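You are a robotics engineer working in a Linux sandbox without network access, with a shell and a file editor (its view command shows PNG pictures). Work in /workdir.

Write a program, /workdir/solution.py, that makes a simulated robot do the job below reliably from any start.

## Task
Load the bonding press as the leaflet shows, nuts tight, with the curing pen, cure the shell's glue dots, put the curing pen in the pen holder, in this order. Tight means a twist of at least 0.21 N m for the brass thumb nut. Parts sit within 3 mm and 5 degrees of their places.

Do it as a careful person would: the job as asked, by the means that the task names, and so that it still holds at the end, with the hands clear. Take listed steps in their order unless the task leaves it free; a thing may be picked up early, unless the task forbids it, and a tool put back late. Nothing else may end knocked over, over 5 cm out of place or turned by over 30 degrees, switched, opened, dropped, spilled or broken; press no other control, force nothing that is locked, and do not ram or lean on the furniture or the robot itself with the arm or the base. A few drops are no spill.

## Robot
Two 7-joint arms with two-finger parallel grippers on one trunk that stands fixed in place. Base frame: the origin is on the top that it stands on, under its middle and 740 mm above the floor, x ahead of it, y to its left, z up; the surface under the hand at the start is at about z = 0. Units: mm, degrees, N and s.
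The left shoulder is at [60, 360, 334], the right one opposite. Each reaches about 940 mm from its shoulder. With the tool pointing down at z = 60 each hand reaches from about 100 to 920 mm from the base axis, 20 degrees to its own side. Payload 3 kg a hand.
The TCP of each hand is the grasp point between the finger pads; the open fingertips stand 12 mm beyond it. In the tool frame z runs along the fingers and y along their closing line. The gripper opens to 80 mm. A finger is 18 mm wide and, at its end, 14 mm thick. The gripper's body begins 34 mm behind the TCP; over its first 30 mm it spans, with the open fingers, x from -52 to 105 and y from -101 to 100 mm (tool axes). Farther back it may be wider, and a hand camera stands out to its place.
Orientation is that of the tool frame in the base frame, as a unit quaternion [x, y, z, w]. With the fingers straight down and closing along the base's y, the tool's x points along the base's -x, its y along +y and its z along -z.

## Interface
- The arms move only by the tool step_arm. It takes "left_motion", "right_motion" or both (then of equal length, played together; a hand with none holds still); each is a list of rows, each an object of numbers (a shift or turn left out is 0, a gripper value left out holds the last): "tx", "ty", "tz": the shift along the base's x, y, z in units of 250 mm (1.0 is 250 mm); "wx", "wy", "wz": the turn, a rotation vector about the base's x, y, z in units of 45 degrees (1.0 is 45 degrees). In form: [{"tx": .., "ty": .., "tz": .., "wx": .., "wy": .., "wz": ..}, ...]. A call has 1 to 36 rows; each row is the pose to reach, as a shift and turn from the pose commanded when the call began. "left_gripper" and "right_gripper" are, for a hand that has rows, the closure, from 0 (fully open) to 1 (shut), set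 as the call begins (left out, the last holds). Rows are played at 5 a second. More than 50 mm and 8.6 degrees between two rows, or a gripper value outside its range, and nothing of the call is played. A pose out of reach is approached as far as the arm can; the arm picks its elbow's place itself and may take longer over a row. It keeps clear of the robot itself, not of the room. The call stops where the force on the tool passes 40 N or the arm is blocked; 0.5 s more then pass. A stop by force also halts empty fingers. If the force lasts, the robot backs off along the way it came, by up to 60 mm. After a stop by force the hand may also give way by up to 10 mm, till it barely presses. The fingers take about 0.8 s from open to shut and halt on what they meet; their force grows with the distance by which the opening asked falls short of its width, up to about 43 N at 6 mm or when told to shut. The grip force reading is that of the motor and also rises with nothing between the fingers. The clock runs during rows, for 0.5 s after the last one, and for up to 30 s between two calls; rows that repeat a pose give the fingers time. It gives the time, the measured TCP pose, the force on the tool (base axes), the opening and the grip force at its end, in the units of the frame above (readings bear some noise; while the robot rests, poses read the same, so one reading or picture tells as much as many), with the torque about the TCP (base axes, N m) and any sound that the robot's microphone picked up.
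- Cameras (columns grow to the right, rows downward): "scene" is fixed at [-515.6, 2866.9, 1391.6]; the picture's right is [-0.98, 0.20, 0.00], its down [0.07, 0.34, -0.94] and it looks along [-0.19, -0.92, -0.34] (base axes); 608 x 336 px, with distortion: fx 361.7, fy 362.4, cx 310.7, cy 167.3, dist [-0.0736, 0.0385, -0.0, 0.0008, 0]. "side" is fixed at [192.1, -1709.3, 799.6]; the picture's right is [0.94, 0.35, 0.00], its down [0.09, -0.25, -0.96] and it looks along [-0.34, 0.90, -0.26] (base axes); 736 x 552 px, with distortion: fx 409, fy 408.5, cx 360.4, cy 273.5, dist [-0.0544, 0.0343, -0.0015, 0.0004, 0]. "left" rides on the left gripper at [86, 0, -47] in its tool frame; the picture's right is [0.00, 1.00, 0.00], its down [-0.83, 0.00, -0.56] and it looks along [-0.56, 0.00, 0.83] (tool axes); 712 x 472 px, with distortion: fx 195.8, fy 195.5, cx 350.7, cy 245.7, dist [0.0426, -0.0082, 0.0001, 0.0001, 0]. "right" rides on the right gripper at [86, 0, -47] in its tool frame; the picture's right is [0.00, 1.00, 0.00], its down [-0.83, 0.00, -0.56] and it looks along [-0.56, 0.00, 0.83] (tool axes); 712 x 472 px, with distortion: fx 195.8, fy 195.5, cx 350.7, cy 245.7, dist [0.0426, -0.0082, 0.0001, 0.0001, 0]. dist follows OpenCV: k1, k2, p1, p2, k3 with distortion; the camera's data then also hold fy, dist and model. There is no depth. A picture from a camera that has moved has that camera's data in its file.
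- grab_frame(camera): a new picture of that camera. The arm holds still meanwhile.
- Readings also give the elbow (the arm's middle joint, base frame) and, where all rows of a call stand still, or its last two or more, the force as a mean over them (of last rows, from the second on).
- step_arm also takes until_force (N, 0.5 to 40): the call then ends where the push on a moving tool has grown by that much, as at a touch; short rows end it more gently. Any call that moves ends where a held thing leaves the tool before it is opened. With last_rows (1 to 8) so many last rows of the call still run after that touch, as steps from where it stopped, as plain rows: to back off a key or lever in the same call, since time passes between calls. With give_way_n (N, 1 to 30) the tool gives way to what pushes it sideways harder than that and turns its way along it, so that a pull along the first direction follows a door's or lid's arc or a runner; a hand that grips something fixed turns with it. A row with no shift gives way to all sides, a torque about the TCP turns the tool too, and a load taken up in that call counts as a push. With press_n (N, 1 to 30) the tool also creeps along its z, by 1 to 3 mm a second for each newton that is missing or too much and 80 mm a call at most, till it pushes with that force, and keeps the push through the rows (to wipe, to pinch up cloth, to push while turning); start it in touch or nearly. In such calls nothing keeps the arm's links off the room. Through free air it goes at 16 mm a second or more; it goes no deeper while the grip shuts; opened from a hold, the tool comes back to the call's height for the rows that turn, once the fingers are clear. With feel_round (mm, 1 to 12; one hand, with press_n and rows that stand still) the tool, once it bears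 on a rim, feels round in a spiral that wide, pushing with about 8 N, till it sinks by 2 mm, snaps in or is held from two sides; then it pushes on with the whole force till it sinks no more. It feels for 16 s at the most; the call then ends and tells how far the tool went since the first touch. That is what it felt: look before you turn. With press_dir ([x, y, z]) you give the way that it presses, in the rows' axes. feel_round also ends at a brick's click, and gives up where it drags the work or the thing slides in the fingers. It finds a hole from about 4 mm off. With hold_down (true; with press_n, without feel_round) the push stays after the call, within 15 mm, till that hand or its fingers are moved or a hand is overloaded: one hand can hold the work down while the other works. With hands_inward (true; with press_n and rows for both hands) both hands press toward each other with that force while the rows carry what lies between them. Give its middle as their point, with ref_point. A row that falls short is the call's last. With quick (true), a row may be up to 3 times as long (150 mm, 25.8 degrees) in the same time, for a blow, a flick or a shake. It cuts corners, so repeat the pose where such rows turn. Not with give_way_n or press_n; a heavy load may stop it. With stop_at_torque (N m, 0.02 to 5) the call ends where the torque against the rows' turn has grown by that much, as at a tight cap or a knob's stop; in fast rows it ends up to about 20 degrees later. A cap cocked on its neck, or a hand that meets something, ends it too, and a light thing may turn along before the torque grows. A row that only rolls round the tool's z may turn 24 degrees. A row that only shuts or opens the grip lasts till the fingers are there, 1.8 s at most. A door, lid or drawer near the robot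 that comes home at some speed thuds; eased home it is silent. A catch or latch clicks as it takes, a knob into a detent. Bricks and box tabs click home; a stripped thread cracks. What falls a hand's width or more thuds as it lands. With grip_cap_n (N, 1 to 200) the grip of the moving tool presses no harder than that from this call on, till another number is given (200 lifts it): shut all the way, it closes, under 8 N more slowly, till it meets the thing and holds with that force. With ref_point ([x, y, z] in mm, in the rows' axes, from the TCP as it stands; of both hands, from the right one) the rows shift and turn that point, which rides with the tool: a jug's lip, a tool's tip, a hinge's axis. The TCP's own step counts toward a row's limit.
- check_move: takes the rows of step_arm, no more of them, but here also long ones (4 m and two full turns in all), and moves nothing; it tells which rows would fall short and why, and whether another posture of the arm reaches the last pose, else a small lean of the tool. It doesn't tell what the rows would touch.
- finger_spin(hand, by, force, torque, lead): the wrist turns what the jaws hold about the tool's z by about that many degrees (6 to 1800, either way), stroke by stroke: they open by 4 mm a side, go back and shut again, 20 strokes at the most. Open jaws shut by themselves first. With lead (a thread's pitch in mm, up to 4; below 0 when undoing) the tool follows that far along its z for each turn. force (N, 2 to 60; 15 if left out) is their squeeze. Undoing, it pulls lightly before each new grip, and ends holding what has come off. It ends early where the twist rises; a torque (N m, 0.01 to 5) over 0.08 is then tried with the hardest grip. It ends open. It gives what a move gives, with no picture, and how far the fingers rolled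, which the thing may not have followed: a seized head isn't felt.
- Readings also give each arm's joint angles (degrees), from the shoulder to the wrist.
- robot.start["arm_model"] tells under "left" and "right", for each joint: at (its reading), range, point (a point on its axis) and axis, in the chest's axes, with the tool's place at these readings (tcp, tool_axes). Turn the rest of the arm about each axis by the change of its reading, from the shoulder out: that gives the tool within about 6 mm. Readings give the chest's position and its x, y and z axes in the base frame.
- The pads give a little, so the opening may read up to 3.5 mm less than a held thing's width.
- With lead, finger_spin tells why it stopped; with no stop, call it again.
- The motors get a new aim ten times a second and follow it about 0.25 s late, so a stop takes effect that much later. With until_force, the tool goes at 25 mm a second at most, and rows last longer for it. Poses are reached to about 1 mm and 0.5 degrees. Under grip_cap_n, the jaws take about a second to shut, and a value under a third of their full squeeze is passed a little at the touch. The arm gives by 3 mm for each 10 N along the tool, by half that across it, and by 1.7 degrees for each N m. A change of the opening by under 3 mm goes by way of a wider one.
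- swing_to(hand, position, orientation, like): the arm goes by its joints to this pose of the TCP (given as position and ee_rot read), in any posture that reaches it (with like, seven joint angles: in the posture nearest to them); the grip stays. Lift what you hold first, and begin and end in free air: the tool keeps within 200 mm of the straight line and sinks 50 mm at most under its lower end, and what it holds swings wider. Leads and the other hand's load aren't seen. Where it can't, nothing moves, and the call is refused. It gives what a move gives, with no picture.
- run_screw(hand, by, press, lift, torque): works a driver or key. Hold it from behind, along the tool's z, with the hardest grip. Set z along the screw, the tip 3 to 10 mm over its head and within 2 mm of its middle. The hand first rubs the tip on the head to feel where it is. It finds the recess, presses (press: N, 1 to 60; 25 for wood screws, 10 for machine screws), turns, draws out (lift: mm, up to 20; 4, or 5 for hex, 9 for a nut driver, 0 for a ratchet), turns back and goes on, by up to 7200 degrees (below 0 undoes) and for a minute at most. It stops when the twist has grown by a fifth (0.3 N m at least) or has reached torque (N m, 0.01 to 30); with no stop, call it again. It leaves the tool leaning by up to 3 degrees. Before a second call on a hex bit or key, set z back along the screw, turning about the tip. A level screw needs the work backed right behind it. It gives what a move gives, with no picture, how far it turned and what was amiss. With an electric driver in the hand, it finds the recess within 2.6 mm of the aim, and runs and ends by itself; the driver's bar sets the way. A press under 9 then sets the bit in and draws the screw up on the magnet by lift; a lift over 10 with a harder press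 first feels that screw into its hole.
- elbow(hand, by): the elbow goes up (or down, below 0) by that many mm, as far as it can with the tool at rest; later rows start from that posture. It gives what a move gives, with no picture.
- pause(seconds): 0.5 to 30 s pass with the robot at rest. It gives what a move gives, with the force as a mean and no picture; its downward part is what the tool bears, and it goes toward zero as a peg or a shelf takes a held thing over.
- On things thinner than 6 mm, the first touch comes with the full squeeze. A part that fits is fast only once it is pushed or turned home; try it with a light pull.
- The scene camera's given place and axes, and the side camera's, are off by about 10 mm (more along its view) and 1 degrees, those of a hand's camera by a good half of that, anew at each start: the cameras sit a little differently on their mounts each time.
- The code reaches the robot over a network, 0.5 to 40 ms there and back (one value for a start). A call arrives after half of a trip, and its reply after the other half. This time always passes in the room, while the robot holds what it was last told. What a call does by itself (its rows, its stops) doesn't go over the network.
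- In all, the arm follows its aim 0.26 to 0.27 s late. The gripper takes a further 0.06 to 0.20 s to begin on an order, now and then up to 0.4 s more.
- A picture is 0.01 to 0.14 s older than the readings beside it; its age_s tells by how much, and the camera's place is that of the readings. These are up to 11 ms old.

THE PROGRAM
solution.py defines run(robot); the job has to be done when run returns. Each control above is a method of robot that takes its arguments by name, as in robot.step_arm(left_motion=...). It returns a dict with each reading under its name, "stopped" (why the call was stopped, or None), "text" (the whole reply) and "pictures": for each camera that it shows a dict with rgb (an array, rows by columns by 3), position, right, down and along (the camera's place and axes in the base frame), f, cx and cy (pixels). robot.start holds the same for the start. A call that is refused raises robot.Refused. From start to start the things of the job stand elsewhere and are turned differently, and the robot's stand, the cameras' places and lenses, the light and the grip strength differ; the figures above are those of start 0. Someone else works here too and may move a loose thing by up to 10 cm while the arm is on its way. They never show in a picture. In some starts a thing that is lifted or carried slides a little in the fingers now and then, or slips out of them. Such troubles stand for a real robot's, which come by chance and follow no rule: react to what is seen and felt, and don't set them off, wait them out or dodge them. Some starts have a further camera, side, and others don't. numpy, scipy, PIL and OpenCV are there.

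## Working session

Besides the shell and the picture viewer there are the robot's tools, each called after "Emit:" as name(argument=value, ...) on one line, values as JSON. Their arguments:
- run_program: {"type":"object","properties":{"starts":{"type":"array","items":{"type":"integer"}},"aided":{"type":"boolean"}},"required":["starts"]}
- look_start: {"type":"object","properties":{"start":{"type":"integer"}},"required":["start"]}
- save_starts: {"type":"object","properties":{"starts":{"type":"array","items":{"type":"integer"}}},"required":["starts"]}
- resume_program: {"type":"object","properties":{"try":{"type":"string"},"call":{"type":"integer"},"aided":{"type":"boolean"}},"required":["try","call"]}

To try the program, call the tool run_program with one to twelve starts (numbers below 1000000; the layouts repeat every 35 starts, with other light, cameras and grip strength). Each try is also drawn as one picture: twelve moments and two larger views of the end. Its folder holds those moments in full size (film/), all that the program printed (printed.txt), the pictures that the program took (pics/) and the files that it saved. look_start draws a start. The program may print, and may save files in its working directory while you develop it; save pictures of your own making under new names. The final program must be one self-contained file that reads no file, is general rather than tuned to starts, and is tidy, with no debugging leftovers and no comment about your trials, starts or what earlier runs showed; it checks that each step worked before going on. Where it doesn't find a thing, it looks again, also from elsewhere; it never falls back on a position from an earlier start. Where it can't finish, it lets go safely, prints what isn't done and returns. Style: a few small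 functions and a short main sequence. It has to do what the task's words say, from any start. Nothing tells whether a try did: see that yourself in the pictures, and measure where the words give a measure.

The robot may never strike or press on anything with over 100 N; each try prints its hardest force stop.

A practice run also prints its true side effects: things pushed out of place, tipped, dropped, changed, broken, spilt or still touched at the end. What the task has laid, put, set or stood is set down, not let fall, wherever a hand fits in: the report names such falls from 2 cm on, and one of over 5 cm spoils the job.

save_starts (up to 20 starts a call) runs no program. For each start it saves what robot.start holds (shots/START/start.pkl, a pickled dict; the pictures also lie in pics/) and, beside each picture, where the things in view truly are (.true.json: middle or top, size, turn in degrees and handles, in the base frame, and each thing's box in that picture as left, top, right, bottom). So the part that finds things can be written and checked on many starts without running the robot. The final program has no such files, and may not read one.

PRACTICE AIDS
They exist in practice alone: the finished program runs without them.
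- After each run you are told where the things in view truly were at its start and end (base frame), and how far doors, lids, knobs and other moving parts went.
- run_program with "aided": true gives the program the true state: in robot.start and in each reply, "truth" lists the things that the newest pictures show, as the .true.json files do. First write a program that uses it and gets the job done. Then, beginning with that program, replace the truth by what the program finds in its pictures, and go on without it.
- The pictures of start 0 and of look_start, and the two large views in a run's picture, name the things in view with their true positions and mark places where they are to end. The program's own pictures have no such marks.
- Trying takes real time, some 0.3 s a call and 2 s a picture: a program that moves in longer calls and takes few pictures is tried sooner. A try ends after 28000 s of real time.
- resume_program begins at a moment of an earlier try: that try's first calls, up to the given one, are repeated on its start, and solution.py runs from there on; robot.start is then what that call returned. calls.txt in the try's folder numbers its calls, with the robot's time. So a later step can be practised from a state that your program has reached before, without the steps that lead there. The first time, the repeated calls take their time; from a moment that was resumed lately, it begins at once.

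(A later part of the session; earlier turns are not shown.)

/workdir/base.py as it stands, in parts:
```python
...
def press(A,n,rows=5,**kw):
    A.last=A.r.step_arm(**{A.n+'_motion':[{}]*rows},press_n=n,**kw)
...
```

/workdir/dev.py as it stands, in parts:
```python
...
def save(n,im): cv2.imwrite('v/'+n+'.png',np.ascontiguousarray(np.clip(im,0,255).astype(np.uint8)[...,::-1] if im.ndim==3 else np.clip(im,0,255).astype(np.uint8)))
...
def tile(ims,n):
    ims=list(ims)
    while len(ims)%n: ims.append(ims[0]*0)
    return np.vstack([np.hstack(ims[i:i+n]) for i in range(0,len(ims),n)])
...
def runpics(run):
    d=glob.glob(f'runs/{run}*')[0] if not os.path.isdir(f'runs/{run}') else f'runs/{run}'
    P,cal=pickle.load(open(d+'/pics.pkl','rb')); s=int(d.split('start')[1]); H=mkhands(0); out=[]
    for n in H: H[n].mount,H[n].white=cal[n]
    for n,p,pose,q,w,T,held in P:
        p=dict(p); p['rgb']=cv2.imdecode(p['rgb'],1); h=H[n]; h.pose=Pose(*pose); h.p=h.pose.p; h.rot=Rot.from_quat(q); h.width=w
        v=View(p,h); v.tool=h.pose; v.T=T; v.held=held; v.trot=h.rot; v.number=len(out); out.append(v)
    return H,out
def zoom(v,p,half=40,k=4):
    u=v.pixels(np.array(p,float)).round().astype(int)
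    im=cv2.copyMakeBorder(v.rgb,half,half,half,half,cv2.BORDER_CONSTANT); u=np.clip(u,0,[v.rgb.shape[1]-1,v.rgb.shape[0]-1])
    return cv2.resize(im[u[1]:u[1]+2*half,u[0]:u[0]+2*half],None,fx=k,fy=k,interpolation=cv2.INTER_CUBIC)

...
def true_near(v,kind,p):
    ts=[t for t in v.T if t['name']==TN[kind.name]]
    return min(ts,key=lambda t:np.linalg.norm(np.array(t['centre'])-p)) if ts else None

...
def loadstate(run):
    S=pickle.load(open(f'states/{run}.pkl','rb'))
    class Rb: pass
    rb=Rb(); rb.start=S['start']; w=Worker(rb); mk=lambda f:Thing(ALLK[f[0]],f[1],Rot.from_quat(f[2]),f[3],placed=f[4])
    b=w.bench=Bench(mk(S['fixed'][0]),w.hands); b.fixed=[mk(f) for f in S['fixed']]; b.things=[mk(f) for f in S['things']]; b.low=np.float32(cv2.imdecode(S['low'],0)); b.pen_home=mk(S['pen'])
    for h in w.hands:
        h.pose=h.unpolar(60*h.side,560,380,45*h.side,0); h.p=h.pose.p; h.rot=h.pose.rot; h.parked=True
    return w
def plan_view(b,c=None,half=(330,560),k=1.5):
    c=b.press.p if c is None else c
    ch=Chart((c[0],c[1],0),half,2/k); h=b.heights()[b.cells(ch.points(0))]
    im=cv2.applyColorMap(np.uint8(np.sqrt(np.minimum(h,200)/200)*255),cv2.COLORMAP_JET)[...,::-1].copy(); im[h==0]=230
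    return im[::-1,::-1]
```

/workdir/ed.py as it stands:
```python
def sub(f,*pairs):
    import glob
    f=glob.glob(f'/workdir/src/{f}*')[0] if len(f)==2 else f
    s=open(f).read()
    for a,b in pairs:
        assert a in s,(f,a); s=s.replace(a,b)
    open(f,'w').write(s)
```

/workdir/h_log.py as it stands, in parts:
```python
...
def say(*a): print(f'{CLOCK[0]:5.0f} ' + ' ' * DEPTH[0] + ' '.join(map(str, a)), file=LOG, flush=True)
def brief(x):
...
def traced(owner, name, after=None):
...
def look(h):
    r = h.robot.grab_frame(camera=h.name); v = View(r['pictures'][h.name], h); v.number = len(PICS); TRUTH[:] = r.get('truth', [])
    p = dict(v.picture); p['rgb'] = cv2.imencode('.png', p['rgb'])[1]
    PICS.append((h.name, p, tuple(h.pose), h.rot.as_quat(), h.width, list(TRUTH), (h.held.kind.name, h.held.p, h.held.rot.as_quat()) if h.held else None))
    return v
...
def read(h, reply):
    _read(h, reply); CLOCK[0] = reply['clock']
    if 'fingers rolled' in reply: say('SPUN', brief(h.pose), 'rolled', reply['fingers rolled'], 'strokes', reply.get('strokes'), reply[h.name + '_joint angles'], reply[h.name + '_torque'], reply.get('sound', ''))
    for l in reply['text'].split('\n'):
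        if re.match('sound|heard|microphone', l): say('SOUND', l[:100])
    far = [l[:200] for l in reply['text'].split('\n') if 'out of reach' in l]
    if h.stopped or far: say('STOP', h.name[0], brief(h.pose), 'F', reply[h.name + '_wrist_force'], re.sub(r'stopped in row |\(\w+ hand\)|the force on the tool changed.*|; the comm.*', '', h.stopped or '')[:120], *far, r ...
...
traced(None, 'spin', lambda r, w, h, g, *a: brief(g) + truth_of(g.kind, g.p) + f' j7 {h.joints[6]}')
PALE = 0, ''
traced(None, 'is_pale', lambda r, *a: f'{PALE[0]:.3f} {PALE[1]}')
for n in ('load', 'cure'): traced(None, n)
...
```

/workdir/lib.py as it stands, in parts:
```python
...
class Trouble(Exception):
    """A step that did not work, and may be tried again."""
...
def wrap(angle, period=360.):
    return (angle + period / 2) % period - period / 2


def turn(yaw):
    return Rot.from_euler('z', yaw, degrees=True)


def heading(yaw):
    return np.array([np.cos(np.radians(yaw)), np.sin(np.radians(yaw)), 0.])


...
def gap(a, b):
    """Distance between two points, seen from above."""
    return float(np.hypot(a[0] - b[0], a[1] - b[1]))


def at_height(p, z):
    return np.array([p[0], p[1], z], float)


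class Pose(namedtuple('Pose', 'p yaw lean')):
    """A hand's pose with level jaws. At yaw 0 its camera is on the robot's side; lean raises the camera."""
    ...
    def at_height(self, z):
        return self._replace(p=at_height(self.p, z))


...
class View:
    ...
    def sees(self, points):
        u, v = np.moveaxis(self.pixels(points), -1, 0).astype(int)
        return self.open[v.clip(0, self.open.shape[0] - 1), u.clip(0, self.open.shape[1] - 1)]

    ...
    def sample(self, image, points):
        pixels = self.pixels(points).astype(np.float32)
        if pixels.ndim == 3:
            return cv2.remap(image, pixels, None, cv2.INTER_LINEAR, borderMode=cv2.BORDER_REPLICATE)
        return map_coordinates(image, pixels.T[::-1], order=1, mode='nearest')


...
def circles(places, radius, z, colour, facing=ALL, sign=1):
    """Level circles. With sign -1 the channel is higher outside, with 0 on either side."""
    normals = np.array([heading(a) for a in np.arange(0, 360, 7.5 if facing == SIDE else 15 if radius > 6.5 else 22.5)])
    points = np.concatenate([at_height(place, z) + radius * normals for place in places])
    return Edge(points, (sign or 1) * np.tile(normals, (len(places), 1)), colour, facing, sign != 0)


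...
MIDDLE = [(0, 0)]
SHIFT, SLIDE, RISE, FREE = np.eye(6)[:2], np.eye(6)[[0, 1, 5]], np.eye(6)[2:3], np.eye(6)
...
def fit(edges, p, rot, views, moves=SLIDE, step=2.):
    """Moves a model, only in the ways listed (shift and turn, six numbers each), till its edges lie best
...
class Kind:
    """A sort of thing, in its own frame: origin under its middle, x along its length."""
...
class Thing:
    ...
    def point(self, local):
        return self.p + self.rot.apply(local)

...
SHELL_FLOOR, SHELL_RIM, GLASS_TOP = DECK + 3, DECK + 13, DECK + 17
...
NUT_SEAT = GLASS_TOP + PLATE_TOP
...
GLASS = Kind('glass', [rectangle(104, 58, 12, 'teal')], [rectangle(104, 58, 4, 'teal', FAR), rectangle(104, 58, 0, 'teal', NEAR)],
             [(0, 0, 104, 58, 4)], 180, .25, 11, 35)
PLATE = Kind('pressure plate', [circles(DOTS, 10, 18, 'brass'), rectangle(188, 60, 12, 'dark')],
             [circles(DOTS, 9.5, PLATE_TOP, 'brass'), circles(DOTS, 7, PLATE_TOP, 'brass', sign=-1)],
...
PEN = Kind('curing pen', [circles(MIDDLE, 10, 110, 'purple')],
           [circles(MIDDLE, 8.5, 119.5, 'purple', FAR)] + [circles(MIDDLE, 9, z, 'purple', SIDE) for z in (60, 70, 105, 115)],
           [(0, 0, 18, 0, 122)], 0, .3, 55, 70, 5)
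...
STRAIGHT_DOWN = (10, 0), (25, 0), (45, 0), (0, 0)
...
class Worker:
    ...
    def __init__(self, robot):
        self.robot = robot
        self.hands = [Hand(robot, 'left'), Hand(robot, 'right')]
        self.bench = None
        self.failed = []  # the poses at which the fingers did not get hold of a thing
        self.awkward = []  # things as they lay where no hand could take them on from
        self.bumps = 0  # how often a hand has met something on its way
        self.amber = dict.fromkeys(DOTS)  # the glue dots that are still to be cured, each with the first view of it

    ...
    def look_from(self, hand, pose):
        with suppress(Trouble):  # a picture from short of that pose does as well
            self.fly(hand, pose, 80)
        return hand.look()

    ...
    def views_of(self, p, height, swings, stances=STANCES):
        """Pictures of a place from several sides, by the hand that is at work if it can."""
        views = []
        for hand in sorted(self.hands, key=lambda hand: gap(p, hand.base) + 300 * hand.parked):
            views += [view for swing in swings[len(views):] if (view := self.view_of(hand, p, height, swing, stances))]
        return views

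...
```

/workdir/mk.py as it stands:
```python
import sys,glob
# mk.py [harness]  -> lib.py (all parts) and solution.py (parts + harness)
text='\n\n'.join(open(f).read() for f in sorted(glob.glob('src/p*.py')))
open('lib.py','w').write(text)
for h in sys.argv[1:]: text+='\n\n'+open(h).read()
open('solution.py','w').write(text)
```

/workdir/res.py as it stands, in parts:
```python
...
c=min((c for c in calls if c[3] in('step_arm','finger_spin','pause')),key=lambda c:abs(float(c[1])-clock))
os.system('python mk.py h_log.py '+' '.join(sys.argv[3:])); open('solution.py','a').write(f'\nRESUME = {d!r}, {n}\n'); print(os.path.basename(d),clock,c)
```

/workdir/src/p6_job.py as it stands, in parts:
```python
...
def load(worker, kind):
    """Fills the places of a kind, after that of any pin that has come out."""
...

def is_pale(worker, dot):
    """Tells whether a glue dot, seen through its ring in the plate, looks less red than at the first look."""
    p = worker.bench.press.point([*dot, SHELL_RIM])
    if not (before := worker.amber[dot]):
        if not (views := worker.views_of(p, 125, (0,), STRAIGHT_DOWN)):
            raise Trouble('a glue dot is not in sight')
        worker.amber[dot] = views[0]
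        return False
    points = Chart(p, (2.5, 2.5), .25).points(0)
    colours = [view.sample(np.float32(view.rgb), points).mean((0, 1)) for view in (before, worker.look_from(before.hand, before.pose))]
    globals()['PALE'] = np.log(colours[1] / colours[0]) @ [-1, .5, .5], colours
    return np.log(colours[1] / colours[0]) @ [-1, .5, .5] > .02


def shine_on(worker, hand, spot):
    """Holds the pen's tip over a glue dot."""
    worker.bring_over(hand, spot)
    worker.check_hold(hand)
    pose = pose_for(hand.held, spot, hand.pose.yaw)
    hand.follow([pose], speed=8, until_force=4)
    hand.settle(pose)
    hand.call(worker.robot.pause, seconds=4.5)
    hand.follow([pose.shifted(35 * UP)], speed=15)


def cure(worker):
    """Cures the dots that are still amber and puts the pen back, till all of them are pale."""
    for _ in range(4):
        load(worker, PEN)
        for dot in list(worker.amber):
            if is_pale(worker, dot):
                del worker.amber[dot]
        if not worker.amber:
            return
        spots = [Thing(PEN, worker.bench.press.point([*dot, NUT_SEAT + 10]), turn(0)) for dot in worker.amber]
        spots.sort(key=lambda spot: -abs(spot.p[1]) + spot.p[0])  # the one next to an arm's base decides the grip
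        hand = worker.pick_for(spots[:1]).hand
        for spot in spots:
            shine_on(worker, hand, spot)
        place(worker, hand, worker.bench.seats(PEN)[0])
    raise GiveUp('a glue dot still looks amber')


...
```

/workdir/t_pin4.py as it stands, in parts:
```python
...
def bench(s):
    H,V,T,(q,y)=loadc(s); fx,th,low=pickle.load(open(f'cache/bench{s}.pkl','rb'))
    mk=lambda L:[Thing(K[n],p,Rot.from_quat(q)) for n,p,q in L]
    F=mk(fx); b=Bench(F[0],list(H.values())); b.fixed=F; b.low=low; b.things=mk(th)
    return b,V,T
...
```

View /workdir/v/a.png

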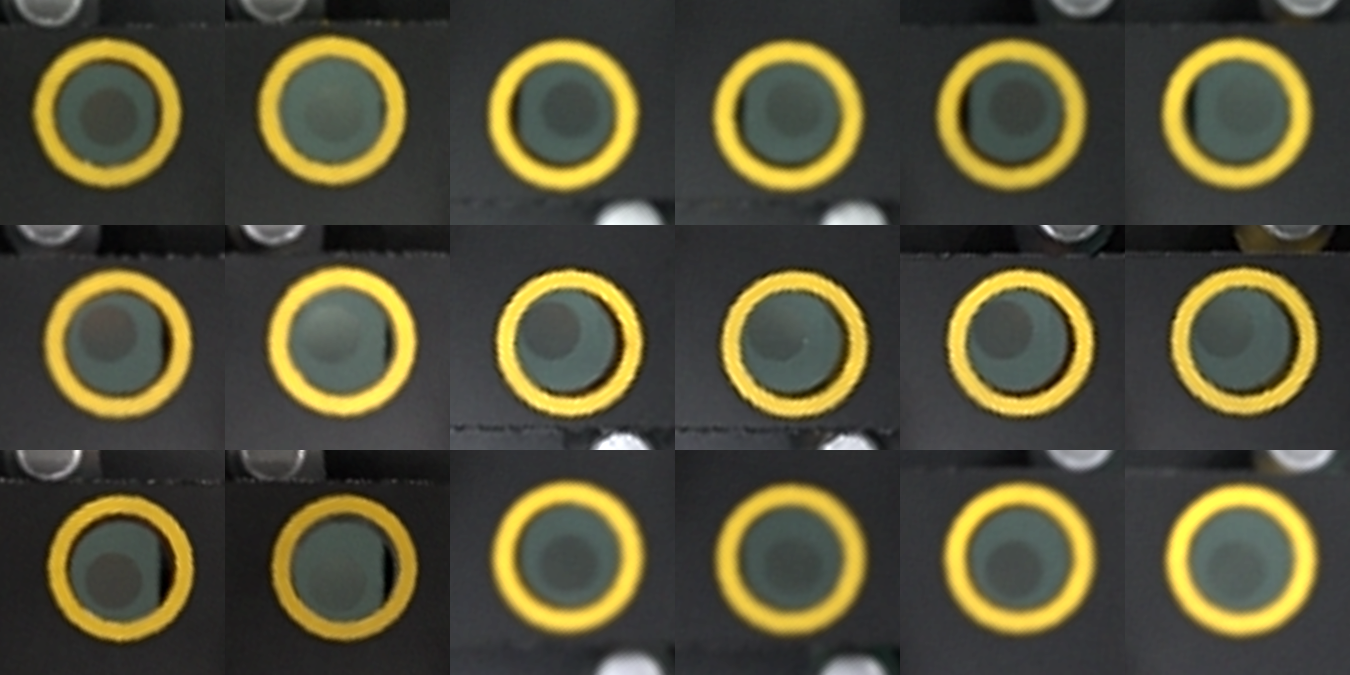

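```bash
cd /workdir && python - <<'E'
from ed import sub
s=open('src/p6_job.py').read()
a=s.index('def is_pale('); b=s.index('def shine_on(')
s=s[:a]+'''def redness(view, p):
    """How red a glue dot's hole in the plate looks, on its floor and on its wall."""
    p, _, _ = fit(EYELET, at_height(p, NUT_SEAT), turn(0), [view], SHIFT, 1.)
    points = p + np.multiply.outer((0, 1.5, 3, 6.2, 6.7), [heading(a) for a in range(0, 360, 10)])
    return np.log(view.sample(np.float32(view.rgb), points).mean(1)).mean(0) @ [1, -.5, -.5]


def is_pale(worker, dot):
    """Tells whether a glue dot looks less red than at the first look. It may lie in the shade, so it is seen from two sides."""
    p = worker.bench.press.point([*dot, SHELL_RIM])
    if not worker.amber[dot]:
        worker.amber[dot] = worker.views_of(p, 125, (0, 80), STRAIGHT_DOWN)
        if not worker.amber[dot]:
            raise Trouble('a glue dot is not in sight')
        return False
    return any(redness(worker.look_from(view.hand, view.pose), p) < redness(view, p) - .012 for view in worker.amber[dot])


'''+s[b:]
open('src/p6_job.py','w').write(s)
sub('p3',("""PLATE = Kind(""","""EYELET = [circles(MIDDLE, 9.5, 0, 'brass'), circles(MIDDLE, 7, 0, 'brass', sign=-1)]  # the ring over a glue dot
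PLATE = Kind("""))
sub('p5',("each with the first view of it","each with the first views of it"))
sub('p6',("""    for _ in range(4):
        load(worker, PEN)""","""    for _ in range(4):
        load(worker, PEN)"""))
sub('h_log.py',("""PALE = 0, ''
traced(None, 'is_pale', lambda r, *a: f'{PALE[0]:.3f} {PALE[1]}')""","""traced(None, 'is_pale')
_red = redness
def redness(view, p):
    r = _red(view, p); say('red', brief(view), brief(view.pose), f'{r:.3f}'); return r"""))
E
./lg 047_start90 "load glass" 200 | grep -v -- '-> \[\] ' | head -30; ./lg 047_start98 "load glass" 200 | grep -v -- '-> \[\] ' | head -30;  ./lg 047_start99 "load display" 200 | grep -v -- '-> \[\] ' | head -40
```

```text
  427 load glass
  427  choose <glass [427.9 294.1  13.4] y96.2 t1.1 s0.49 m0.57> [<glass [224.8   0.3  77. ] y90.0>] [ ]
  427   -> [l w76 (428.1,294.0,26.2 y-84 l0)->(224.8,0.1,89.8 y-90 l-0)] 
  433    ->  <glass [427.  294.4  13.4] y98.6 t1.1 s0.49 m0.57>TRUE[428.0, 294.0, 14.0] y-82.0 t20 z[0.0, 29.0]
  448   find_near glass [427.  294.4  13.4]
  459     -> [<glass [459.9 301.8   2.5] y98.6 t1.5 s0.31 m0.46>] 
  478     -> [<glass [459.6 301.9   0.6] y98.5 t0.6 s0.35 m0.45>] 
  478    ->  KNOWN glass<glass [459.6 301.9   0.6] y98.5 t0.6 s0.35 m0.45> TRUE ((460.0, 302.0, 2.0), -82.0, 0, (0.0, 4.0))
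  478   !! take the fingers did not get hold of the glass
  478  !! load the fingers did not get hold of the glass
  478 load glass
  478  choose <glass [459.6 301.9   0.6] y98.5 t0.6 s0.35 m0.45> [<glass [224.8   0.3  77. ] y90.0>] [ ]
  478  bring_out <glass [459.6 301.9   0.6] y98.5 t0.6 s0.35 m0.45>
  478   move_aside <glass [459.6 301.9   0.6] y98.5 t0.6 s0.35 m0.45> glass [ ]
  478    choose <glass [459.6 301.9   0.6] y98.5 t0.6 s0.35 m0.45> [] [ ]
  478    -> False 
  478   slide <glass [459.6 301.9   0.6] y98.5 t0.6 s0.35 m0.45> [38.6 10.4  0. ]
  485     ->  <glass [459.4 301.8   0.6] y98.3 t0.6 s0.35 m0.45>TRUE[460.0, 302.0, 2.0] y-82.0 t0 z[0.0, 4.0]
  490    STOP l (469.4,305.6,16.3 y8 l-0) F [-0.5, 0.3, 0.5] 10 :  
  495    -> True 
  495   find_near glass [486.4 309.    0.6]
  504     -> [<glass [497.8 312.6   2.1] y98.3 t2.1 s0.33 m0.46>] 
  522     -> [<glass [498.2 312.4   0.6] y98.4 t0.5 s0.34 m0.37>] 
  522    ->  KNOWN glass<glass [498.2 312.4   0.6] y98.4 t0.5 s0.34 m0.37> TRUE ((499.0, 312.0, 2.0), -82.0, 0, (0.0, 4.0))
  522   -> True 
  522  choose <glass [498.2 312.4   0.6] y98.4 t0.5 s0.34 m0.37> [<glass [224.8   0.3  77. ] y90.0>] [ ]
  522   -> [l w76 (498.1,312.4,13.4 y-82 l0)->(224.8,0.3,89.8 y-90 l-0)] 
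  526    ->  <glass [498.4 312.8   0.6] y98.2 t0.5 s0.34 m0.37>TRUE[499.0, 312.0, 2.0] y-82.0 t0 z[0.0, 4.0]
  539   ->  width 56.9 force 38.2
  544    ->  #63 w56.9 held [-0.6 -0.  12.8] centre [225.1   1.4 113.3] TRUE[225.0, 1.0, 113.0] y-90.0 t0 z[111.0, 115.0]
  425 load glass
  425  choose <glass [382.6 379.2   0.8] y94.5 t0.5 s0.42 m0.51> [<glass [275.2 100.1  77. ] y90.0>] [ ]
  437   -> [l w66 (382.6,379.3,13.5 y-85 l0)->(275.2,100.2,89.8 y-90 l-0)] 
  442    ->  <glass [382.8 379.3   0.8] y94.3 t0.5 s0.42 m0.51>TRUE[382.0, 379.0, 2.0] y-86.0 t0 z[0.0, 4.0]
  459   find_near glass [382.8 379.3   0.8]
  471     -> [<glass [370.8 448.1   2.8] y94.6 t1.7 s0.43 m0.54>] 
  492     -> [<glass [370.1 449.1   0.6] y94.3 t0.6 s0.47 m0.49>] 
  492    ->  KNOWN glass<glass [370.1 449.1   0.6] y94.4 t0.6 s0.47 m0.00> TRUE ((370.0, 449.0, 2.0), -86.0, 0, (0.0, 4.0))
  492   !! take the fingers did not get hold of the glass
  492  !! load the fingers did not get hold of the glass
  492 load glass
  492  choose <glass [370.1 449.1   0.6] y94.4 t0.6 s0.47 m0.00> [<glass [275.2 100.1  77. ] y90.0>] [ ]
  492   -> [l w76 (370.2,449.1,13.4 y-86 l0)->(275.2,100.1,89.8 y-90 l-0)] 
  500    ->  <glass [370.2 448.8   0.6] y94.3 t0.6 s0.47 m0.00>TRUE[370.0, 449.0, 2.0] y-86.0 t0 z[0.0, 4.0]
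  515   ->  width 57.0 force 21.3
  519    ->  #57 w57.0 held [-0.2  0.  12.8] centre [274.1  99.1 115.5] TRUE[274.0, 99.0, 115.0] y-90.0 t0 z[113.0, 117.0]
  526   STOP l (276.6,100.2,90.5 y-90 l0) F [-0.4, 0.2, 0.4] 6 :  
  526   -> True (276.6,100.2,90.5 y-90 l0) F[-0.4, 0.2, 0.4]
  530   -> <glass [277.   98.7  77. ] y89.6 s0.36 m0.00> off [ 1.8 -1.4  0. ] TRUE[276.0, 100.0, 79.0] y-90.0 t0 z[77.0, 81.0]
  530  check_pins
  532 load pressure plate
  532  choose <plate [398.9 -82.8   0. ] y114.8 s0.32 m0.61> [<plate [275.2 100.1  81. ] y90.0>] []
  532   -> [l w52 (398.9,-82.8,38.0 y-85 l0)->(275.2,100.1,119.0 y-110 l-0)] 
  536    ->  <plate [399.1 -83.1   0. ] y114.8 s0.32 m0.61>TRUE[399.0, -83.0, 23.0] y115.0 t0 z[0.0, 45.0]
  550   ->  width 32.0 force 20.7
  553    ->  #61 w32.0 held [-0.6  0.  37.6] centre [274.6 102.5 154.8] TRUE[275.0, 103.0, 155.0] y90.0 t0 z[132.0, 177.0]
  562   STOP l (275.6,99.8,118.7 y-110 l-0) F [0.4, 0.1, -2.9] 16 :  
  562   -> True (275.6,99.8,118.7 y-110 l-0) F[0.4, 0.1, -2.9]
  565   -> <plate [275.6  99.3  81. ] y89.8 s0.72 m0.00> off [ 0.4 -0.8  0. ] TRUE[276.0, 100.0, 103.0] y90.0 t0 z[81.0, 126.0]
  565  check_pins
  336 load display
  336  choose <display [335.5 319.2   0. ] y1.2 s0.62 m0.78> [<display [ 275.2 -149.6   67. ] y90.0>] [ ]
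  336  bring_out <display [335.5 319.2   0. ] y1.2 s0.62 m0.78>
  336   move_aside <display [335.5 319.2   0. ] y1.2 s0.62 m0.78> display [     ]
  336    choose <display [335.5 319.2   0. ] y1.2 s0.62 m0.78> [<display [380.  260.4   0. ] y120.0>] [     ]
  336     -> [r w44 (335.5,319.2,16.0 y-179 l0)->(380.0,260.4,16.0 y120 l-0)] 
  372      ->  <display [335.8 318.8   0. ] y1.2 s0.62 m0.78>TRUE[335.0, 319.0, 5.0] y-179.0 t0 z[0.0, 9.0]
  388     find_near display [335.8 318.8   0. ]
  414       -> [<display [313.3 397.4   0. ] y14.0 s0.60 m0.65>] 
  431       -> [<display [313.2 397.7   0. ] y13.7 s0.57 m0.88>] 
  431      ->  KNOWN display<display [313.2 397.7   0. ] y13.7 s0.57 m0.88> TRUE ((313.0, 397.0, 5.0), -166.0, 0, (0.0, 9.0))
  431     !! take the fingers did not get hold of the display
  431    !! move_aside the fingers did not get hold of the display
  431   !! bring_out the fingers did not get hold of the display
  431  !! load the fingers did not get hold of the display
  431 load display
  431  choose <display [313.2 397.7   0. ] y13.7 s0.57 m0.88> [<display [ 275.2 -149.6   67. ] y90.0>] [ ]
  431  bring_out <display [313.2 397.7   0. ] y13.7 s0.57 m0.88>
  431   move_aside <display [313.2 397.7   0. ] y13.7 s0.57 m0.88> display [     ]
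  431    choose <display [313.2 397.7   0. ] y13.7 s0.57 m0.88> [<display [380.  260.4   0. ] y120.0>] [     ]
  431     -> [l w36 (313.2,397.7,16.0 y14 l20)->(380.0,260.4,16.0 y-60 l20)] 
  456      ->  <display [313.2 397.7   0. ] y13.5 s0.57 m0.88>TRUE[313.0, 397.0, 5.0] y-166.0 t0 z[0.0, 9.0]
  466     ->  width 25.3 force 20.9
  470      ->  #50 w25.3 held [-6.  -0.  15.6] centre [379.5 259.9  39. ] TRUE[380.0, 260.0, 39.0] y120.0 t0 z[35.0, 44.0]
  476     STOP l (379.8,260.3,16.6 y-60 l20) F [-0.9, -0.1, 0.6] 6 :  
  476     -> True (379.8,260.3,16.6 y-60 l20) F[-0.9, -0.1, 0.6]
  480    -> True 
  480   -> True 
  480  choose <display [380.  260.4   0. ] y120.0> [<display [ 275.2 -149.6   67. ] y90.0>] [ ]
  480   -> [l w44 (380.0,260.4,16.0 y-60 l0)->(275.2,-149.6,83.0 y-90 l-0)] 
  482    ->  <display [380.1 259.9   0. ] y120.0>TRUE[380.0, 260.0, 5.0] y120.0 t0 z[0.0, 9.0]
  496   ->  width 25.4 force 21.4
  498  STOP l (381.1,259.2,110.7 y-60 l0) F [-0.8, 0.3, 0.5] 3 : the held thing left the tool 
  498  !! load the display slipped out of the fingers
  499 find_near display [381.1 259.2 110.7]
  509   -> [<display [390.2 264.4   0. ] y111.8 s0.60 m0.82>] 
  526   -> [<display [390.2 264.3   0. ] y111.8 s0.50 m0.87>] 
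  526  ->  KNOWN display<display [390.2 264.3   0. ] y111.8 s0.50 m0.87> TRUE ((390.0, 264.0, 5.0), 112.0, 0, (0.0, 9.0))
  526 load display
  526  choose <display [390.2 264.3   0. ] y111.8 s0.50 m0.87> [<display [ 275.2 -149.6   67. ] y90.0>] [ ]
```

```bash
cd /workdir && grep -h "glass" runs/047_start90/log.txt | head -8 | cut -c1-200; ls runs/047_start90; python -u - <<E
from dev import *
H,V=runpics('047_start90')
ims=[]
for v in V:
    t=true_near(v,GLASS,np.array([428,294,14]))
    if t and v.sees(np.array(t['centre'],float)) and gap(v.eye,t['centre'])<260 and v.number<52:
        print(v.number,v.hand.name,t['centre'],t['tilt']); ims.append(cv2.resize(zoom(v,t['centre'],70,3),(330,330)))
save('a',tile(ims[:3]+ims[-5:],4))
E
```

```text
   95  search glass [#0 #1 #2 #3 #4 #5] 1
   95   -> [<glass [427.9 294.1  13.4] y96.2 t1.1 s0.49 m0.57>] 
<glass [427.9 294.1  13.4] y96.2 t1.1 s0.49 m0.57>
  427 load glass
  427  choose <glass [427.9 294.1  13.4] y96.2 t1.1 s0.49 m0.57> [<glass [224.8   0.3  77. ] y90.0>] [ ]
  433   recheck <glass [427.9 294.1  13.4] y96.2 t1.1 s0.49 m0.57> #46
  433    ->  <glass [427.  294.4  13.4] y98.6 t1.1 s0.49 m0.57>TRUE[428.0, 294.0, 14.0] y-82.0 t20 z[0.0, 29.0]
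  448   find_near glass [427.  294.4  13.4]
calls.txt
film
film.png
log.txt
pics
pics.pkl
printed.txt
prof.txt
solution.py
1 left [429.0, 294.0, 16.0] 2
2 left [429.0, 294.0, 16.0] 2
3 left [429.0, 294.0, 16.0] 2
4 left [429.0, 294.0, 16.0] 2
5 left [429.0, 294.0, 16.0] 2
31 left [429.0, 294.0, 16.0] 2
34 left [429.0, 294.0, 16.0] 2
46 left [428.0, 294.0, 14.0] 20
47 left [460.0, 302.0, 2.0] 0
48 left [460.0, 302.0, 2.0] 0
49 left [460.0, 302.0, 2.0] 0
50 left [460.0, 302.0, 2.0] 0
51 left [460.0, 302.0, 2.0] 0
```

View /workdir/v/a.png

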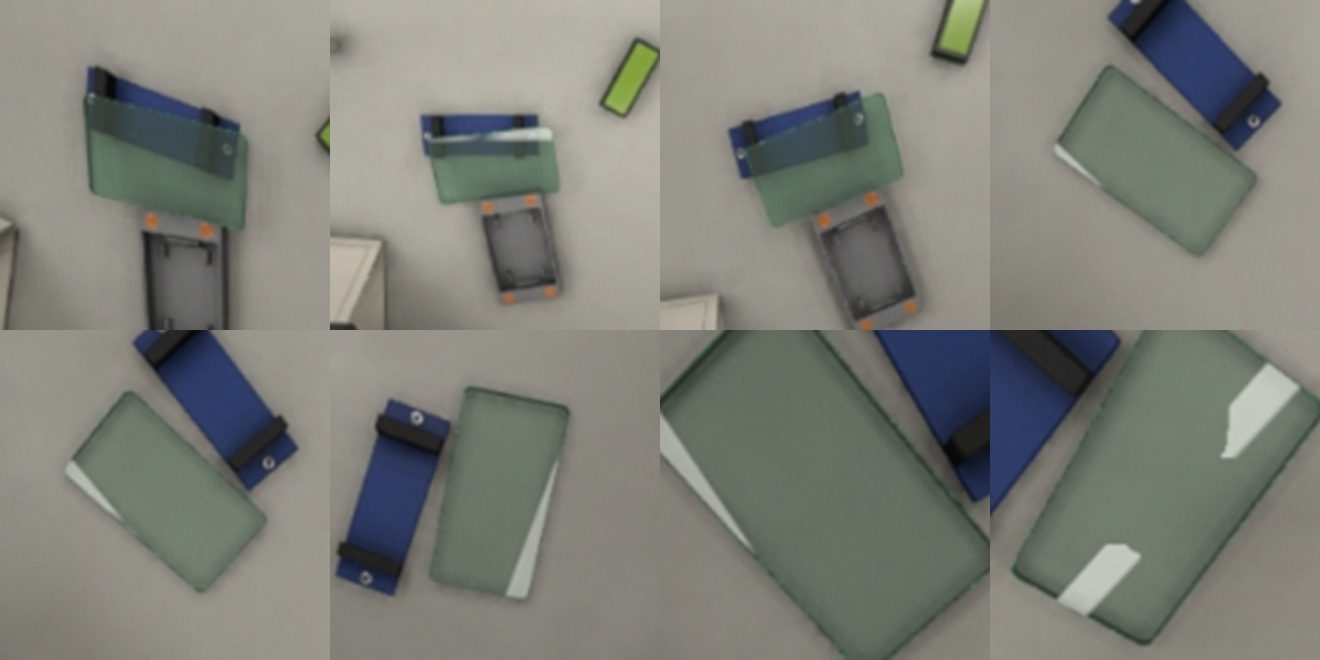

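```bash
cd /workdir && python mk.py h_log.py && cat todo; ls states | tr '\n' ' '; ls h_*.py; python -u - <<E
from dev import *
w=loadstate(4); b=w.bench
for t in b.things: print(t.kind.name,t.p,round(t.yaw))
print([h.base for h in w.hands], b.press.p)
save('a',plan_view(b,(200,150,0),(300,330),3))
E
```

```text
#!/bin/bash
rm -rf /workdir/states/lock*; python -c "import json,sys; json.dump(list(map(int,sys.argv[1:])),open('/workdir/states/todo.json','w'))" "$@"; python mk.py h_log.py h_dry.py h_multi.py
0.pkl 1.pkl 10.pkl 11.pkl 12.pkl 13.pkl 14.pkl 15.pkl 16.pkl 17.pkl 18.pkl 19.pkl 2.pkl 20.pkl 21.pkl 22.pkl 23.pkl 24.pkl 25.pkl 26.pkl 27.pkl 28.pkl 29.pkl 3.pkl 30.pkl 31.pkl 32.pkl 33.pkl 34.pkl 4.pkl 5.pkl 6.pkl 7.pkl 8.pkl 9.pkl lock21 lock4 todo.json h_brute.py
h_collect.py
h_drop.py
h_dry.py
h_flip.py
h_log.py
h_multi.py
h_probe.py
h_slip.py
h_t.py
curing pen [ 289.68 -320.14    6.  ] 0
pressure plate [ 188.97 -152.68    0.  ] 68
shell [293.3  217.98   0.  ] 44
display [  8.55 240.11   0.  ] 61
thumb nut [ 377.55 -218.14    0.  ] 0
thumb nut [312.43 -72.89   0.  ] 0
glass [359.68 334.36  12.88] 104
locating pin [353.43  55.11   0.  ] 0
locating pin [348.3   92.61   0.  ] 0
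locating pin [313.43  59.23   0.  ] 0
locating pin [285.8  298.86   0.  ] 0
[array([ 60., 360., 334.]), array([  60., -360.,  334.])] [174.8   49.98   0.  ]
```

Emit:
look_start(start=4)

```text
clock: 0.0
left_position: [602.8, 218.8, 390.3]
left_ee_rot: [0.0, 1.0, 0.0, 0.0]
left_wrist_force: [0.2, -0.4, -0.2]
left_torque: [0.04, 0.01, -0.02]
left_grip_width: 80.3
left_finger_force: 0.1
left_joint angles: [9.4, 0.2, 5.2, 109.6, 0.0, 70.2, 14.6]
left_elbow: [141.6, 337.1, 649.8]
right_position: [602.8, -295.5, 383.6]
right_ee_rot: [0.0, 1.0, 0.0, 0.0]
right_wrist_force: [-0.4, 0.5, -0.7]
right_torque: [0.01, -0.03, -0.03]
right_grip_width: 80.0
right_finger_force: 0.0
right_joint angles: [4.5, -2.1, 2.3, 113.4, 0.1, 68.7, 6.8]
right_elbow: [127.8, -351.7, 654.5]
chest position: [0.1, 0.0, 334.0]
chest axes: [[1.0, 0.0, 0.0], [0.0, 1.0, 0.0], [0.0, 0.0, 1.0]]
head pan, tilt: [1.6, 65.5]
pictures: runs/048_start4/pics/000_scene.png, runs/048_start4/pics/000_right.png, runs/048_start4/pics/000_left.png, runs/048_start4/pics/000_side.png
```

View /workdir/v/a.png

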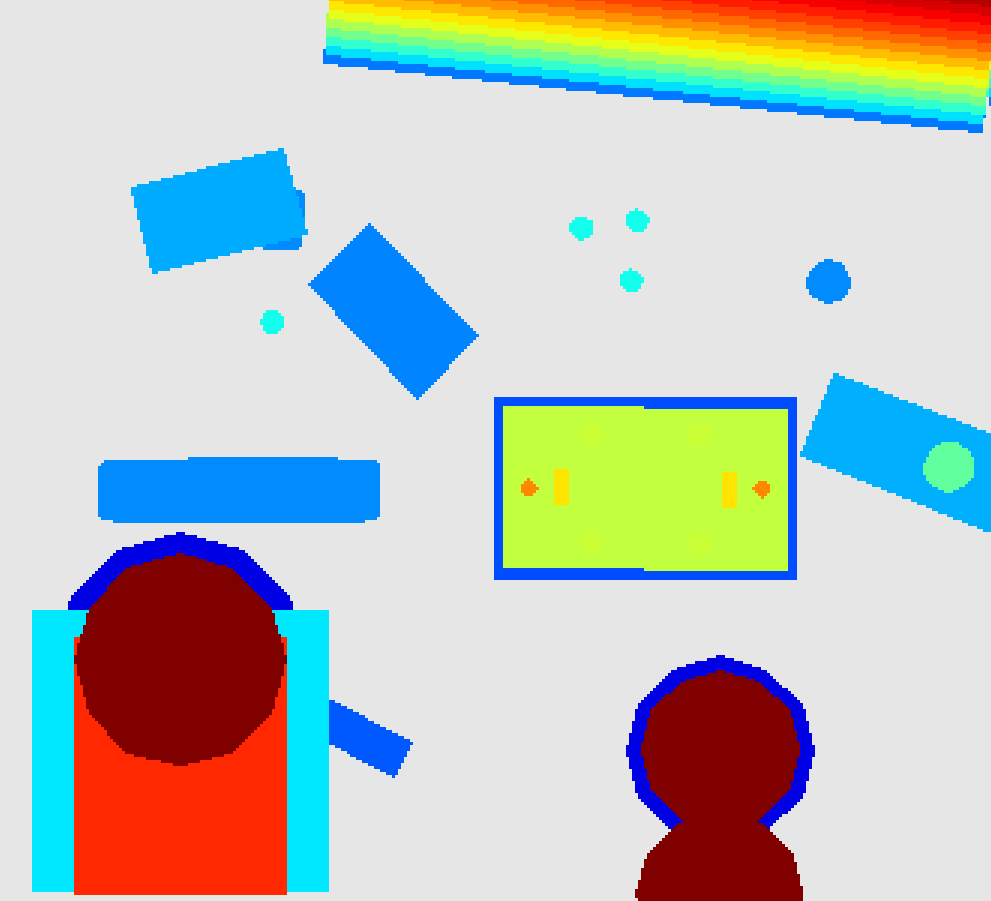

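View /workdir/runs/048_start4/pics/000_left.png

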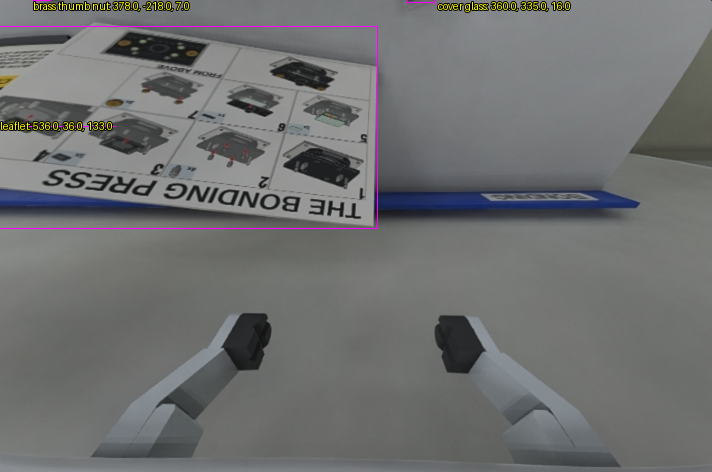

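```bash
cd /workdir && cat h_dry.py h_multi.py h_brute.py; ./lg 044_start32 . 200 | tail -30
```

```text
# ---- dry planning after the survey
def state(w):
    b = w.bench; f = lambda t: (t.kind.name, t.p, t.rot.as_quat(), t.score, t.placed)
    return dict(fixed=[f(t) for t in b.fixed], things=[f(t) for t in b.things], low=cv2.imencode('.png', np.uint8(b.low))[1], pen=f(b.pen_home), model=w.robot.start['arm_model'], chest=w.robot.start['chest position'], start={k: v for k, v in w.robot.start.items() if k != 'pictures'})
CHECKS = []
def dry(w):
    pickle.dump(state(w), open('state.pkl', 'wb')); prepare(w); plan_all(w)
NOTES = []
def prepare(w):
    for h in w.hands:
        if not h.parked: w.park(h)
    nop = lambda *a, **k: True
    Hand.follow = Hand.step = Hand.settle = Hand.look = Worker.fly = Worker.recheck = nop
    def allows(w, hand, poses):
        poses = poses if len(poses) <= 36 else [poses[int(k)] for k in np.linspace(0, len(poses) - 1, 36)]
        try: text = w.robot.check_move(**{hand.name + '_motion': hand.rows(poses)})['text']
        except w.robot.Refused as e: text = 'REFUSED ' + str(e)
        ok = 'every row is in reach' in text
        CHECKS.append((hand.name, hand.joints, [tuple(p) for p in poses], text))
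        return ok
    Worker.allows = allows
    def take(w, g): w.bench.things.remove(g.thing); g.hand.held = g.hold.load(g.thing, g.take); g.hand.grip = g
    def set_down(w, h, goal): w.bench.things.append(goal); h.held = None
    def find_again(w, t, shift=0): t.p = at_height(t.p + shift / .7, 0); t.rot = turn(t.yaw)
    Worker.take, Worker.set_down, Worker.find_again = take, set_down, find_again
    _bo = Worker.bring_out
    def bo(w, t):
        p = t.p; r = _bo(w, t); NOTES.append(('no:' if not r else 'slide:' if t in w.bench.things else 'out:') + t.kind.name.split()[-1] + (str(round(gap(p, t.p))) if r and t in w.bench.things else '')); return r
    Worker.bring_out = bo
def plan_all(w):
    b = w.bench; notes = NOTES; notes.clear(); CHECKS.clear(); t0 = time.process_time()
    for t in b.things:
        ts = [x for P in PICS for x in P[5] if x['name'] == TN[t.kind.name]]
        if ts:
            x = min(ts, key=lambda x: gap(x['centre'], t.p))
            if gap(x['centre'], t.p) > 3 or (x['tilt'] > 45) != bool(t.kind.then): notes.append(f"WRONG {brief(t)} {x['centre']} t{x['tilt']}")
            elif t.kind.then: notes.append('lying')
    for kind in PIN, SHELL, DISPLAY, GLASS, PLATE, NUT:
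        while seats := b.seats(kind):
            try:
                g = w.pick_for(seats); w.set_down(g.hand, g.goal)
                m = Room(b, [g.goal])(g.take, g.hold.wide)
                if m < 2: notes.append(f'tight:{kind.name.split()[-1]}')
            except (GiveUp, Trouble, AttributeError) as e:
                if b.loose(kind):
                    t = min(b.loose(kind), key=lambda thing: (thing.kind is kind, gap(thing.p, b.press.p))); b.things.remove(t); notes.append('FAIL ' + brief(t))
                else: notes.append('MISSING ' + kind.name)
                b.things.append(seats[0])
    for nut in b.placed(NUT):
        if not w.choose(nut, [nut], HOLDS[NUT]): notes.append('FAIL turn')
    for dot in DOTS:
        if not w.views_of(b.press.point([*dot, SHELL_RIM]), 125, (0,), STRAIGHT_DOWN): notes.append('FAIL dot view')
    spots = [Thing(PEN, b.press.point([*dot, NUT_SEAT + 10]), turn(0)) for dot in DOTS]
    spots.sort(key=lambda spot: -abs(spot.p[1]) + spot.p[0])
    try:
        h = w.pick_for(spots[:1]).hand
        for s in spots + b.seats(PEN):
            if not w.aim(h, s): notes.append('FAIL pen aim')
    except GiveUp: notes.append('FAIL pen')
    for h in w.hands: h.held = None
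    print(getattr(w, 'tag', ''), *notes, len(CHECKS), f'{time.process_time() - t0:.0f}s', flush=True); say(*notes)
    pickle.dump(CHECKS, open(f"checks{getattr(w, 'tag', '')}.pkl", 'wb'))
STEPS[1:] = [('dry', dry)]

import json
def multi(w):
    prepare(w); K = {k.name: k for k in globals().values() if isinstance(k, Kind)}
    mk = lambda f: Thing(K[f[0]], f[1], Rot.from_quat(f[2]), f[3], placed=f[4])
    import os
    for s in json.load(open('/workdir/states/todo.json')):
        try: os.mkdir(f'/workdir/states/lock{s}')
        except FileExistsError: continue
        S = pickle.load(open(f'/workdir/states/{s}.pkl', 'rb')); say('LAYOUT', s)
        b = w.bench = Bench(mk(S['fixed'][0]), w.hands); b.fixed = [mk(f) for f in S['fixed']]; b.things = [mk(f) for f in S['things']]
        b.low = np.float32(cv2.imdecode(S['low'], 0)); b.pen_home = mk(S['pen']); w.tag = s; w.awkward = []
        plan_all(w)
def up(w):
    for h in w.hands: h.follow([h.pose.at_height(380)])
STEPS[:] = [('up', up), ('multi', multi)]
def plan_all(w):
    b = w.bench; t = [t for t in b.things if t.kind is DISPLAY][0]
    b.things = [x for x in b.things if x.kind not in (PIN, SHELL)] + b.seats(PIN) + b.seats(SHELL); room = Room(b, [t])
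    def ask(hand, poses):
        text = w.robot.check_move(**{hand.name + '_motion': hand.rows(poses)})['text']
        m = re.search(r'\(row (\d+): (.*?);', text)
        return (len(poses), '') if 'every row' in text else (int(m[1]) - 1, m[2][15:]) if m else (0, text[:80])
    def lead(hand, pose):
        via = hand.unpolar(-30 * hand.side, 420, 200, hand.polar(pose)[3], pose.lean)
        a = hand.arc(hand.pose, via); c = hand.arc(via, pose.shifted(60 * UP))
        return a[::max(1, len(a) // 5)][:6] + [via] + c[::max(1, len(c) // 6)][:8] + [pose.shifted(60 * UP), pose]
    out = []
    for (opening, aside), x, lean, swing in product([(0, 0), (80, 47), (80, -47), (40, 27), (40, -27)], (0, 25, -25), (0, 10, 20, 30, 38, 46, 55, -10, -20), np.arange(0, 360, 7.5)):
        pose = Pose(t.point([x, 0, 9]), t.yaw + swing, lean); pose = pose.shifted(pose.rot.apply([9 * np.sign(lean), aside, -12]))
        hs = [h for h in w.hands if h.slack(pose) > -15 and h.elbow_room(pose) > -130]
        if hs and (m := room(pose.shifted(2 * UP), opening)) >= 0: out += [(h, opening, pose, x, m) for h in hs]
    say('touches', len(out)); R = []
    for h, op, pose, x, m in out:
        P = lead(h, pose); n, why = ask(h, P); ext = {}
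        if n == len(P):
            for a in range(0, 360, 15):
                l = 0
                while l < 200 and room(pose.shifted(2 * UP + (l + 10) * heading(a)), op) >= 0: l += 10
                if l >= 40: ext[a] = 10 * (ask(h, P + [pose.shifted(k * heading(a)) for k in range(10, l + 1, 10)][:36 - len(P)])[0] - len(P))
        R.append((h.name, op, tuple(pose), x, m, n - len(P), why, ext, h.slack(pose), h.elbow_room(pose)))
    G = []
    for px, py in product(range(-90, 320, 20), range(100, 300, 20)):
        q = Thing(DISPLAY, np.array([px, py, 0.]), t.rot)
        if room.maps[1][b.cells(q.point(thing_points(DISPLAY)))].any(): continue
        ok = None
        for price, h, hold, pose in by_price(takes(w.hands, q, all_holds(DISPLAY), room))[:5]:
            P = lead(h, pose)
            if ask(h, P)[0] == len(P): ok = (h.name, price, tuple(pose)); break
        G.append((px, py, ok))
    pickle.dump((R, G), open(f'brute{w.tag}.pkl', 'wb'))
   16   -> False 
   16  slide <display [  8.6 240.1   0. ] y61.5 s0.70 m0.00> [ 86.6 -50.    0. ]
   16   -> False 
   16  slide <display [  8.6 240.1   0. ] y61.5 s0.70 m0.00> [100.   0.   0.]
   16   -> False 
   16  slide <display [  8.6 240.1   0. ] y61.5 s0.70 m0.00> [ 50.  -86.6   0. ]
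   16   -> False 
   16  slide <display [  8.6 240.1   0. ] y61.5 s0.70 m0.00> [ 35.  -60.6   0. ]
   16   -> False 
   16  slide <display [  8.6 240.1   0. ] y61.5 s0.70 m0.00> [  -0. -130.    0.]
   16   -> False 
   16  slide <display [  8.6 240.1   0. ] y61.5 s0.70 m0.00> [  33.6 -125.6    0. ]
   16   -> False 
   16  -> False 
   16 choose <glass [359.7 334.4  12.9] y104.3 t0.9 s0.55 m0.00> [<glass [174.8  50.   77. ] y90.0>] [ ]
   16  -> [r w76 (359.5,334.2,25.7 y104 l0)->(174.8,49.9,89.8 y90 l-0)] 
   16 choose <plate [ 189.  -152.7    0. ] y68.3 s0.45 m0.00> [<plate [174.8  50.   81. ] y90.0>] []
   16  -> [l w52 (189.0,-152.7,38.0 y-132 l0)->(174.8,50.0,119.0 y-110 l-0)] 
   16 choose <nut [312.4 -72.9   0. ] s0.73 m0.00> [<nut [174.8 128.  106. ]>] [ ]
   16  -> [r w46 (312.4,-72.9,16.0 y110 l0)->(174.8,128.0,122.0 y120 l-0)] 
   16 choose <nut [ 377.6 -218.1    0. ] s0.82 m0.00> [<nut [174.8 -28.  106. ]>] [ ]
   16  -> [r w46 (377.6,-218.1,16.0 y10 l0)->(174.8,-28.0,122.0 y120 l-0)] 
   16 choose <nut [174.8 128.  106. ]> [<nut [174.8 128.  106. ]>] [ ]
   16  -> [r w46 (174.8,128.0,122.0 y120 l0)->(174.8,128.0,122.0 y120 l-0)] 
   16 choose <nut [174.8 -28.  106. ]> [<nut [174.8 -28.  106. ]>] [ ]
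   16  -> [r w46 (174.8,-28.0,122.0 y120 l0)->(174.8,-28.0,122.0 y120 l-0)] 
   16 choose <pen [ 289.7 -320.1    6. ] s0.79 m0.00> [<pen [155.8  95.  108.7]>] []
   16  -> [l w40 (289.7,-320.1,117.0 y-90 l10)->(155.8,95.0,219.7 y-90 l10)] 
   16 no:display FAIL <display [  8.6 240.1   0. ] y61.5 s0.70 m0.00>
   16 END 673
```

```bash
cd /workdir && ls runs/04*/brute* ; python -u - <<E
from dev import *
R,G=pickle.load(open(glob.glob('runs/04*/brute4.pkl')[-1],'rb'))
ok=[r for r in R if r[5]==0]
print(len(R),len(ok))
for n,op,pose,x,m,_,why,ext,sl,el in ok:
    print(n[0],op,x,'m',m,Pose(*pose).p.round(),round(wrap(pose[1])),pose[2],'sl',round(sl),'el',round(el),{a:l for a,l in ext.items() if l>=40})
from collections import Counter
print(Counter((r[0],r[6][:60]) for r in R if r[5]).most_common(8))
for px in range(-90,320,20): print(px,' '.join(next(((o[0][0] if o else '.') for x,y,o in G if (x,y)==(px,py)),' ') for py in range(280,99,-20)))
E
```

```text
runs/043_start32/brute21.pkl
runs/043_start33/brute4.pkl
175 16
l 0 -25 m 4 [ -2. 216.  24.] -59 46 sl 7 el 121 {}
l 80 0 m 4 [-26. 209.  24.] -51 46 sl 4 el 127 {0: 60}
l 80 0 m 2 [-25. 207.  23.] -51 55 sl 39 el 116 {}
r 80 -25 m 12 [ 44. 214.  22.] 76 -10 sl 180 el -91 {180: 60, 195: 40, 345: 40}
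r 80 -25 m 2 [ 35. 191.  22.] 46 -10 sl 118 el -117 {}
r 80 -25 m 4 [ 43. 211.  23.] 76 -20 sl 180 el -99 {0: 40, 15: 40, 165: 60, 180: 40}
r 80 -25 m 12 [ 44. 218.  23.] 84 -20 sl 195 el -91 {0: 60, 180: 70, 195: 50, 345: 40}
l 40 -25 m 4 [-23. 199.  24.] -51 46 sl 12 el 117 {15: 50}
l 40 -25 m 2 [-20. 197.  24.] -44 46 sl 5 el 144 {165: 40}
r 40 -25 m 4 [ 24. 211.  22.] 61 -10 sl 146 el -120 {180: 40}
r 40 -25 m 12 [ 24. 215.  22.] 69 -10 sl 161 el -115 {180: 50}
r 40 -25 m 12 [ 24. 218.  22.] 76 -10 sl 176 el -110 {270: 40, 330: 40, 345: 60}
r 40 -25 m 4 [ 23. 213.  23.] 69 -20 sl 161 el -128 {}
r 40 -25 m 8 [ 24. 216.  23.] 76 -20 sl 176 el -119 {0: 60, 165: 40, 345: 40}
r 40 -25 m 12 [ 24. 220.  23.] 84 -20 sl 191 el -111 {0: 80, 180: 50, 195: 40, 330: 40, 345: 50}
r 40 -25 m 12 [ 23. 223.  23.] 91 -20 sl 206 el -104 {0: 70, 345: 70}
[(('right', "eet the robot's body"), 89), (('right', 'eet the other arm'), 35), (('left', "eet the robot's body"), 29), (('left', 'end (1 is at the shoulder)'), 4), (('right', 'ts end (1 is at the shoulder)'), 2)]
-90       . . . . . . .
-70       . . . . . . .
-50       . . . . . . .
-30       . . . . . . .
-10       . . . . . . .
10       . . . . . . .
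30       . . . . . . .
50       . . . . . . .
70       . . . . . . .
90       . . . . .    
110   . . . . .        
130         .          
150                    
170                    
190                    
210       r r          
230 . . r r r          
250 r r r r r          
270 r r r r r r r r r r
290 r r r r r r r l r r
310     r r r r l l r r
```

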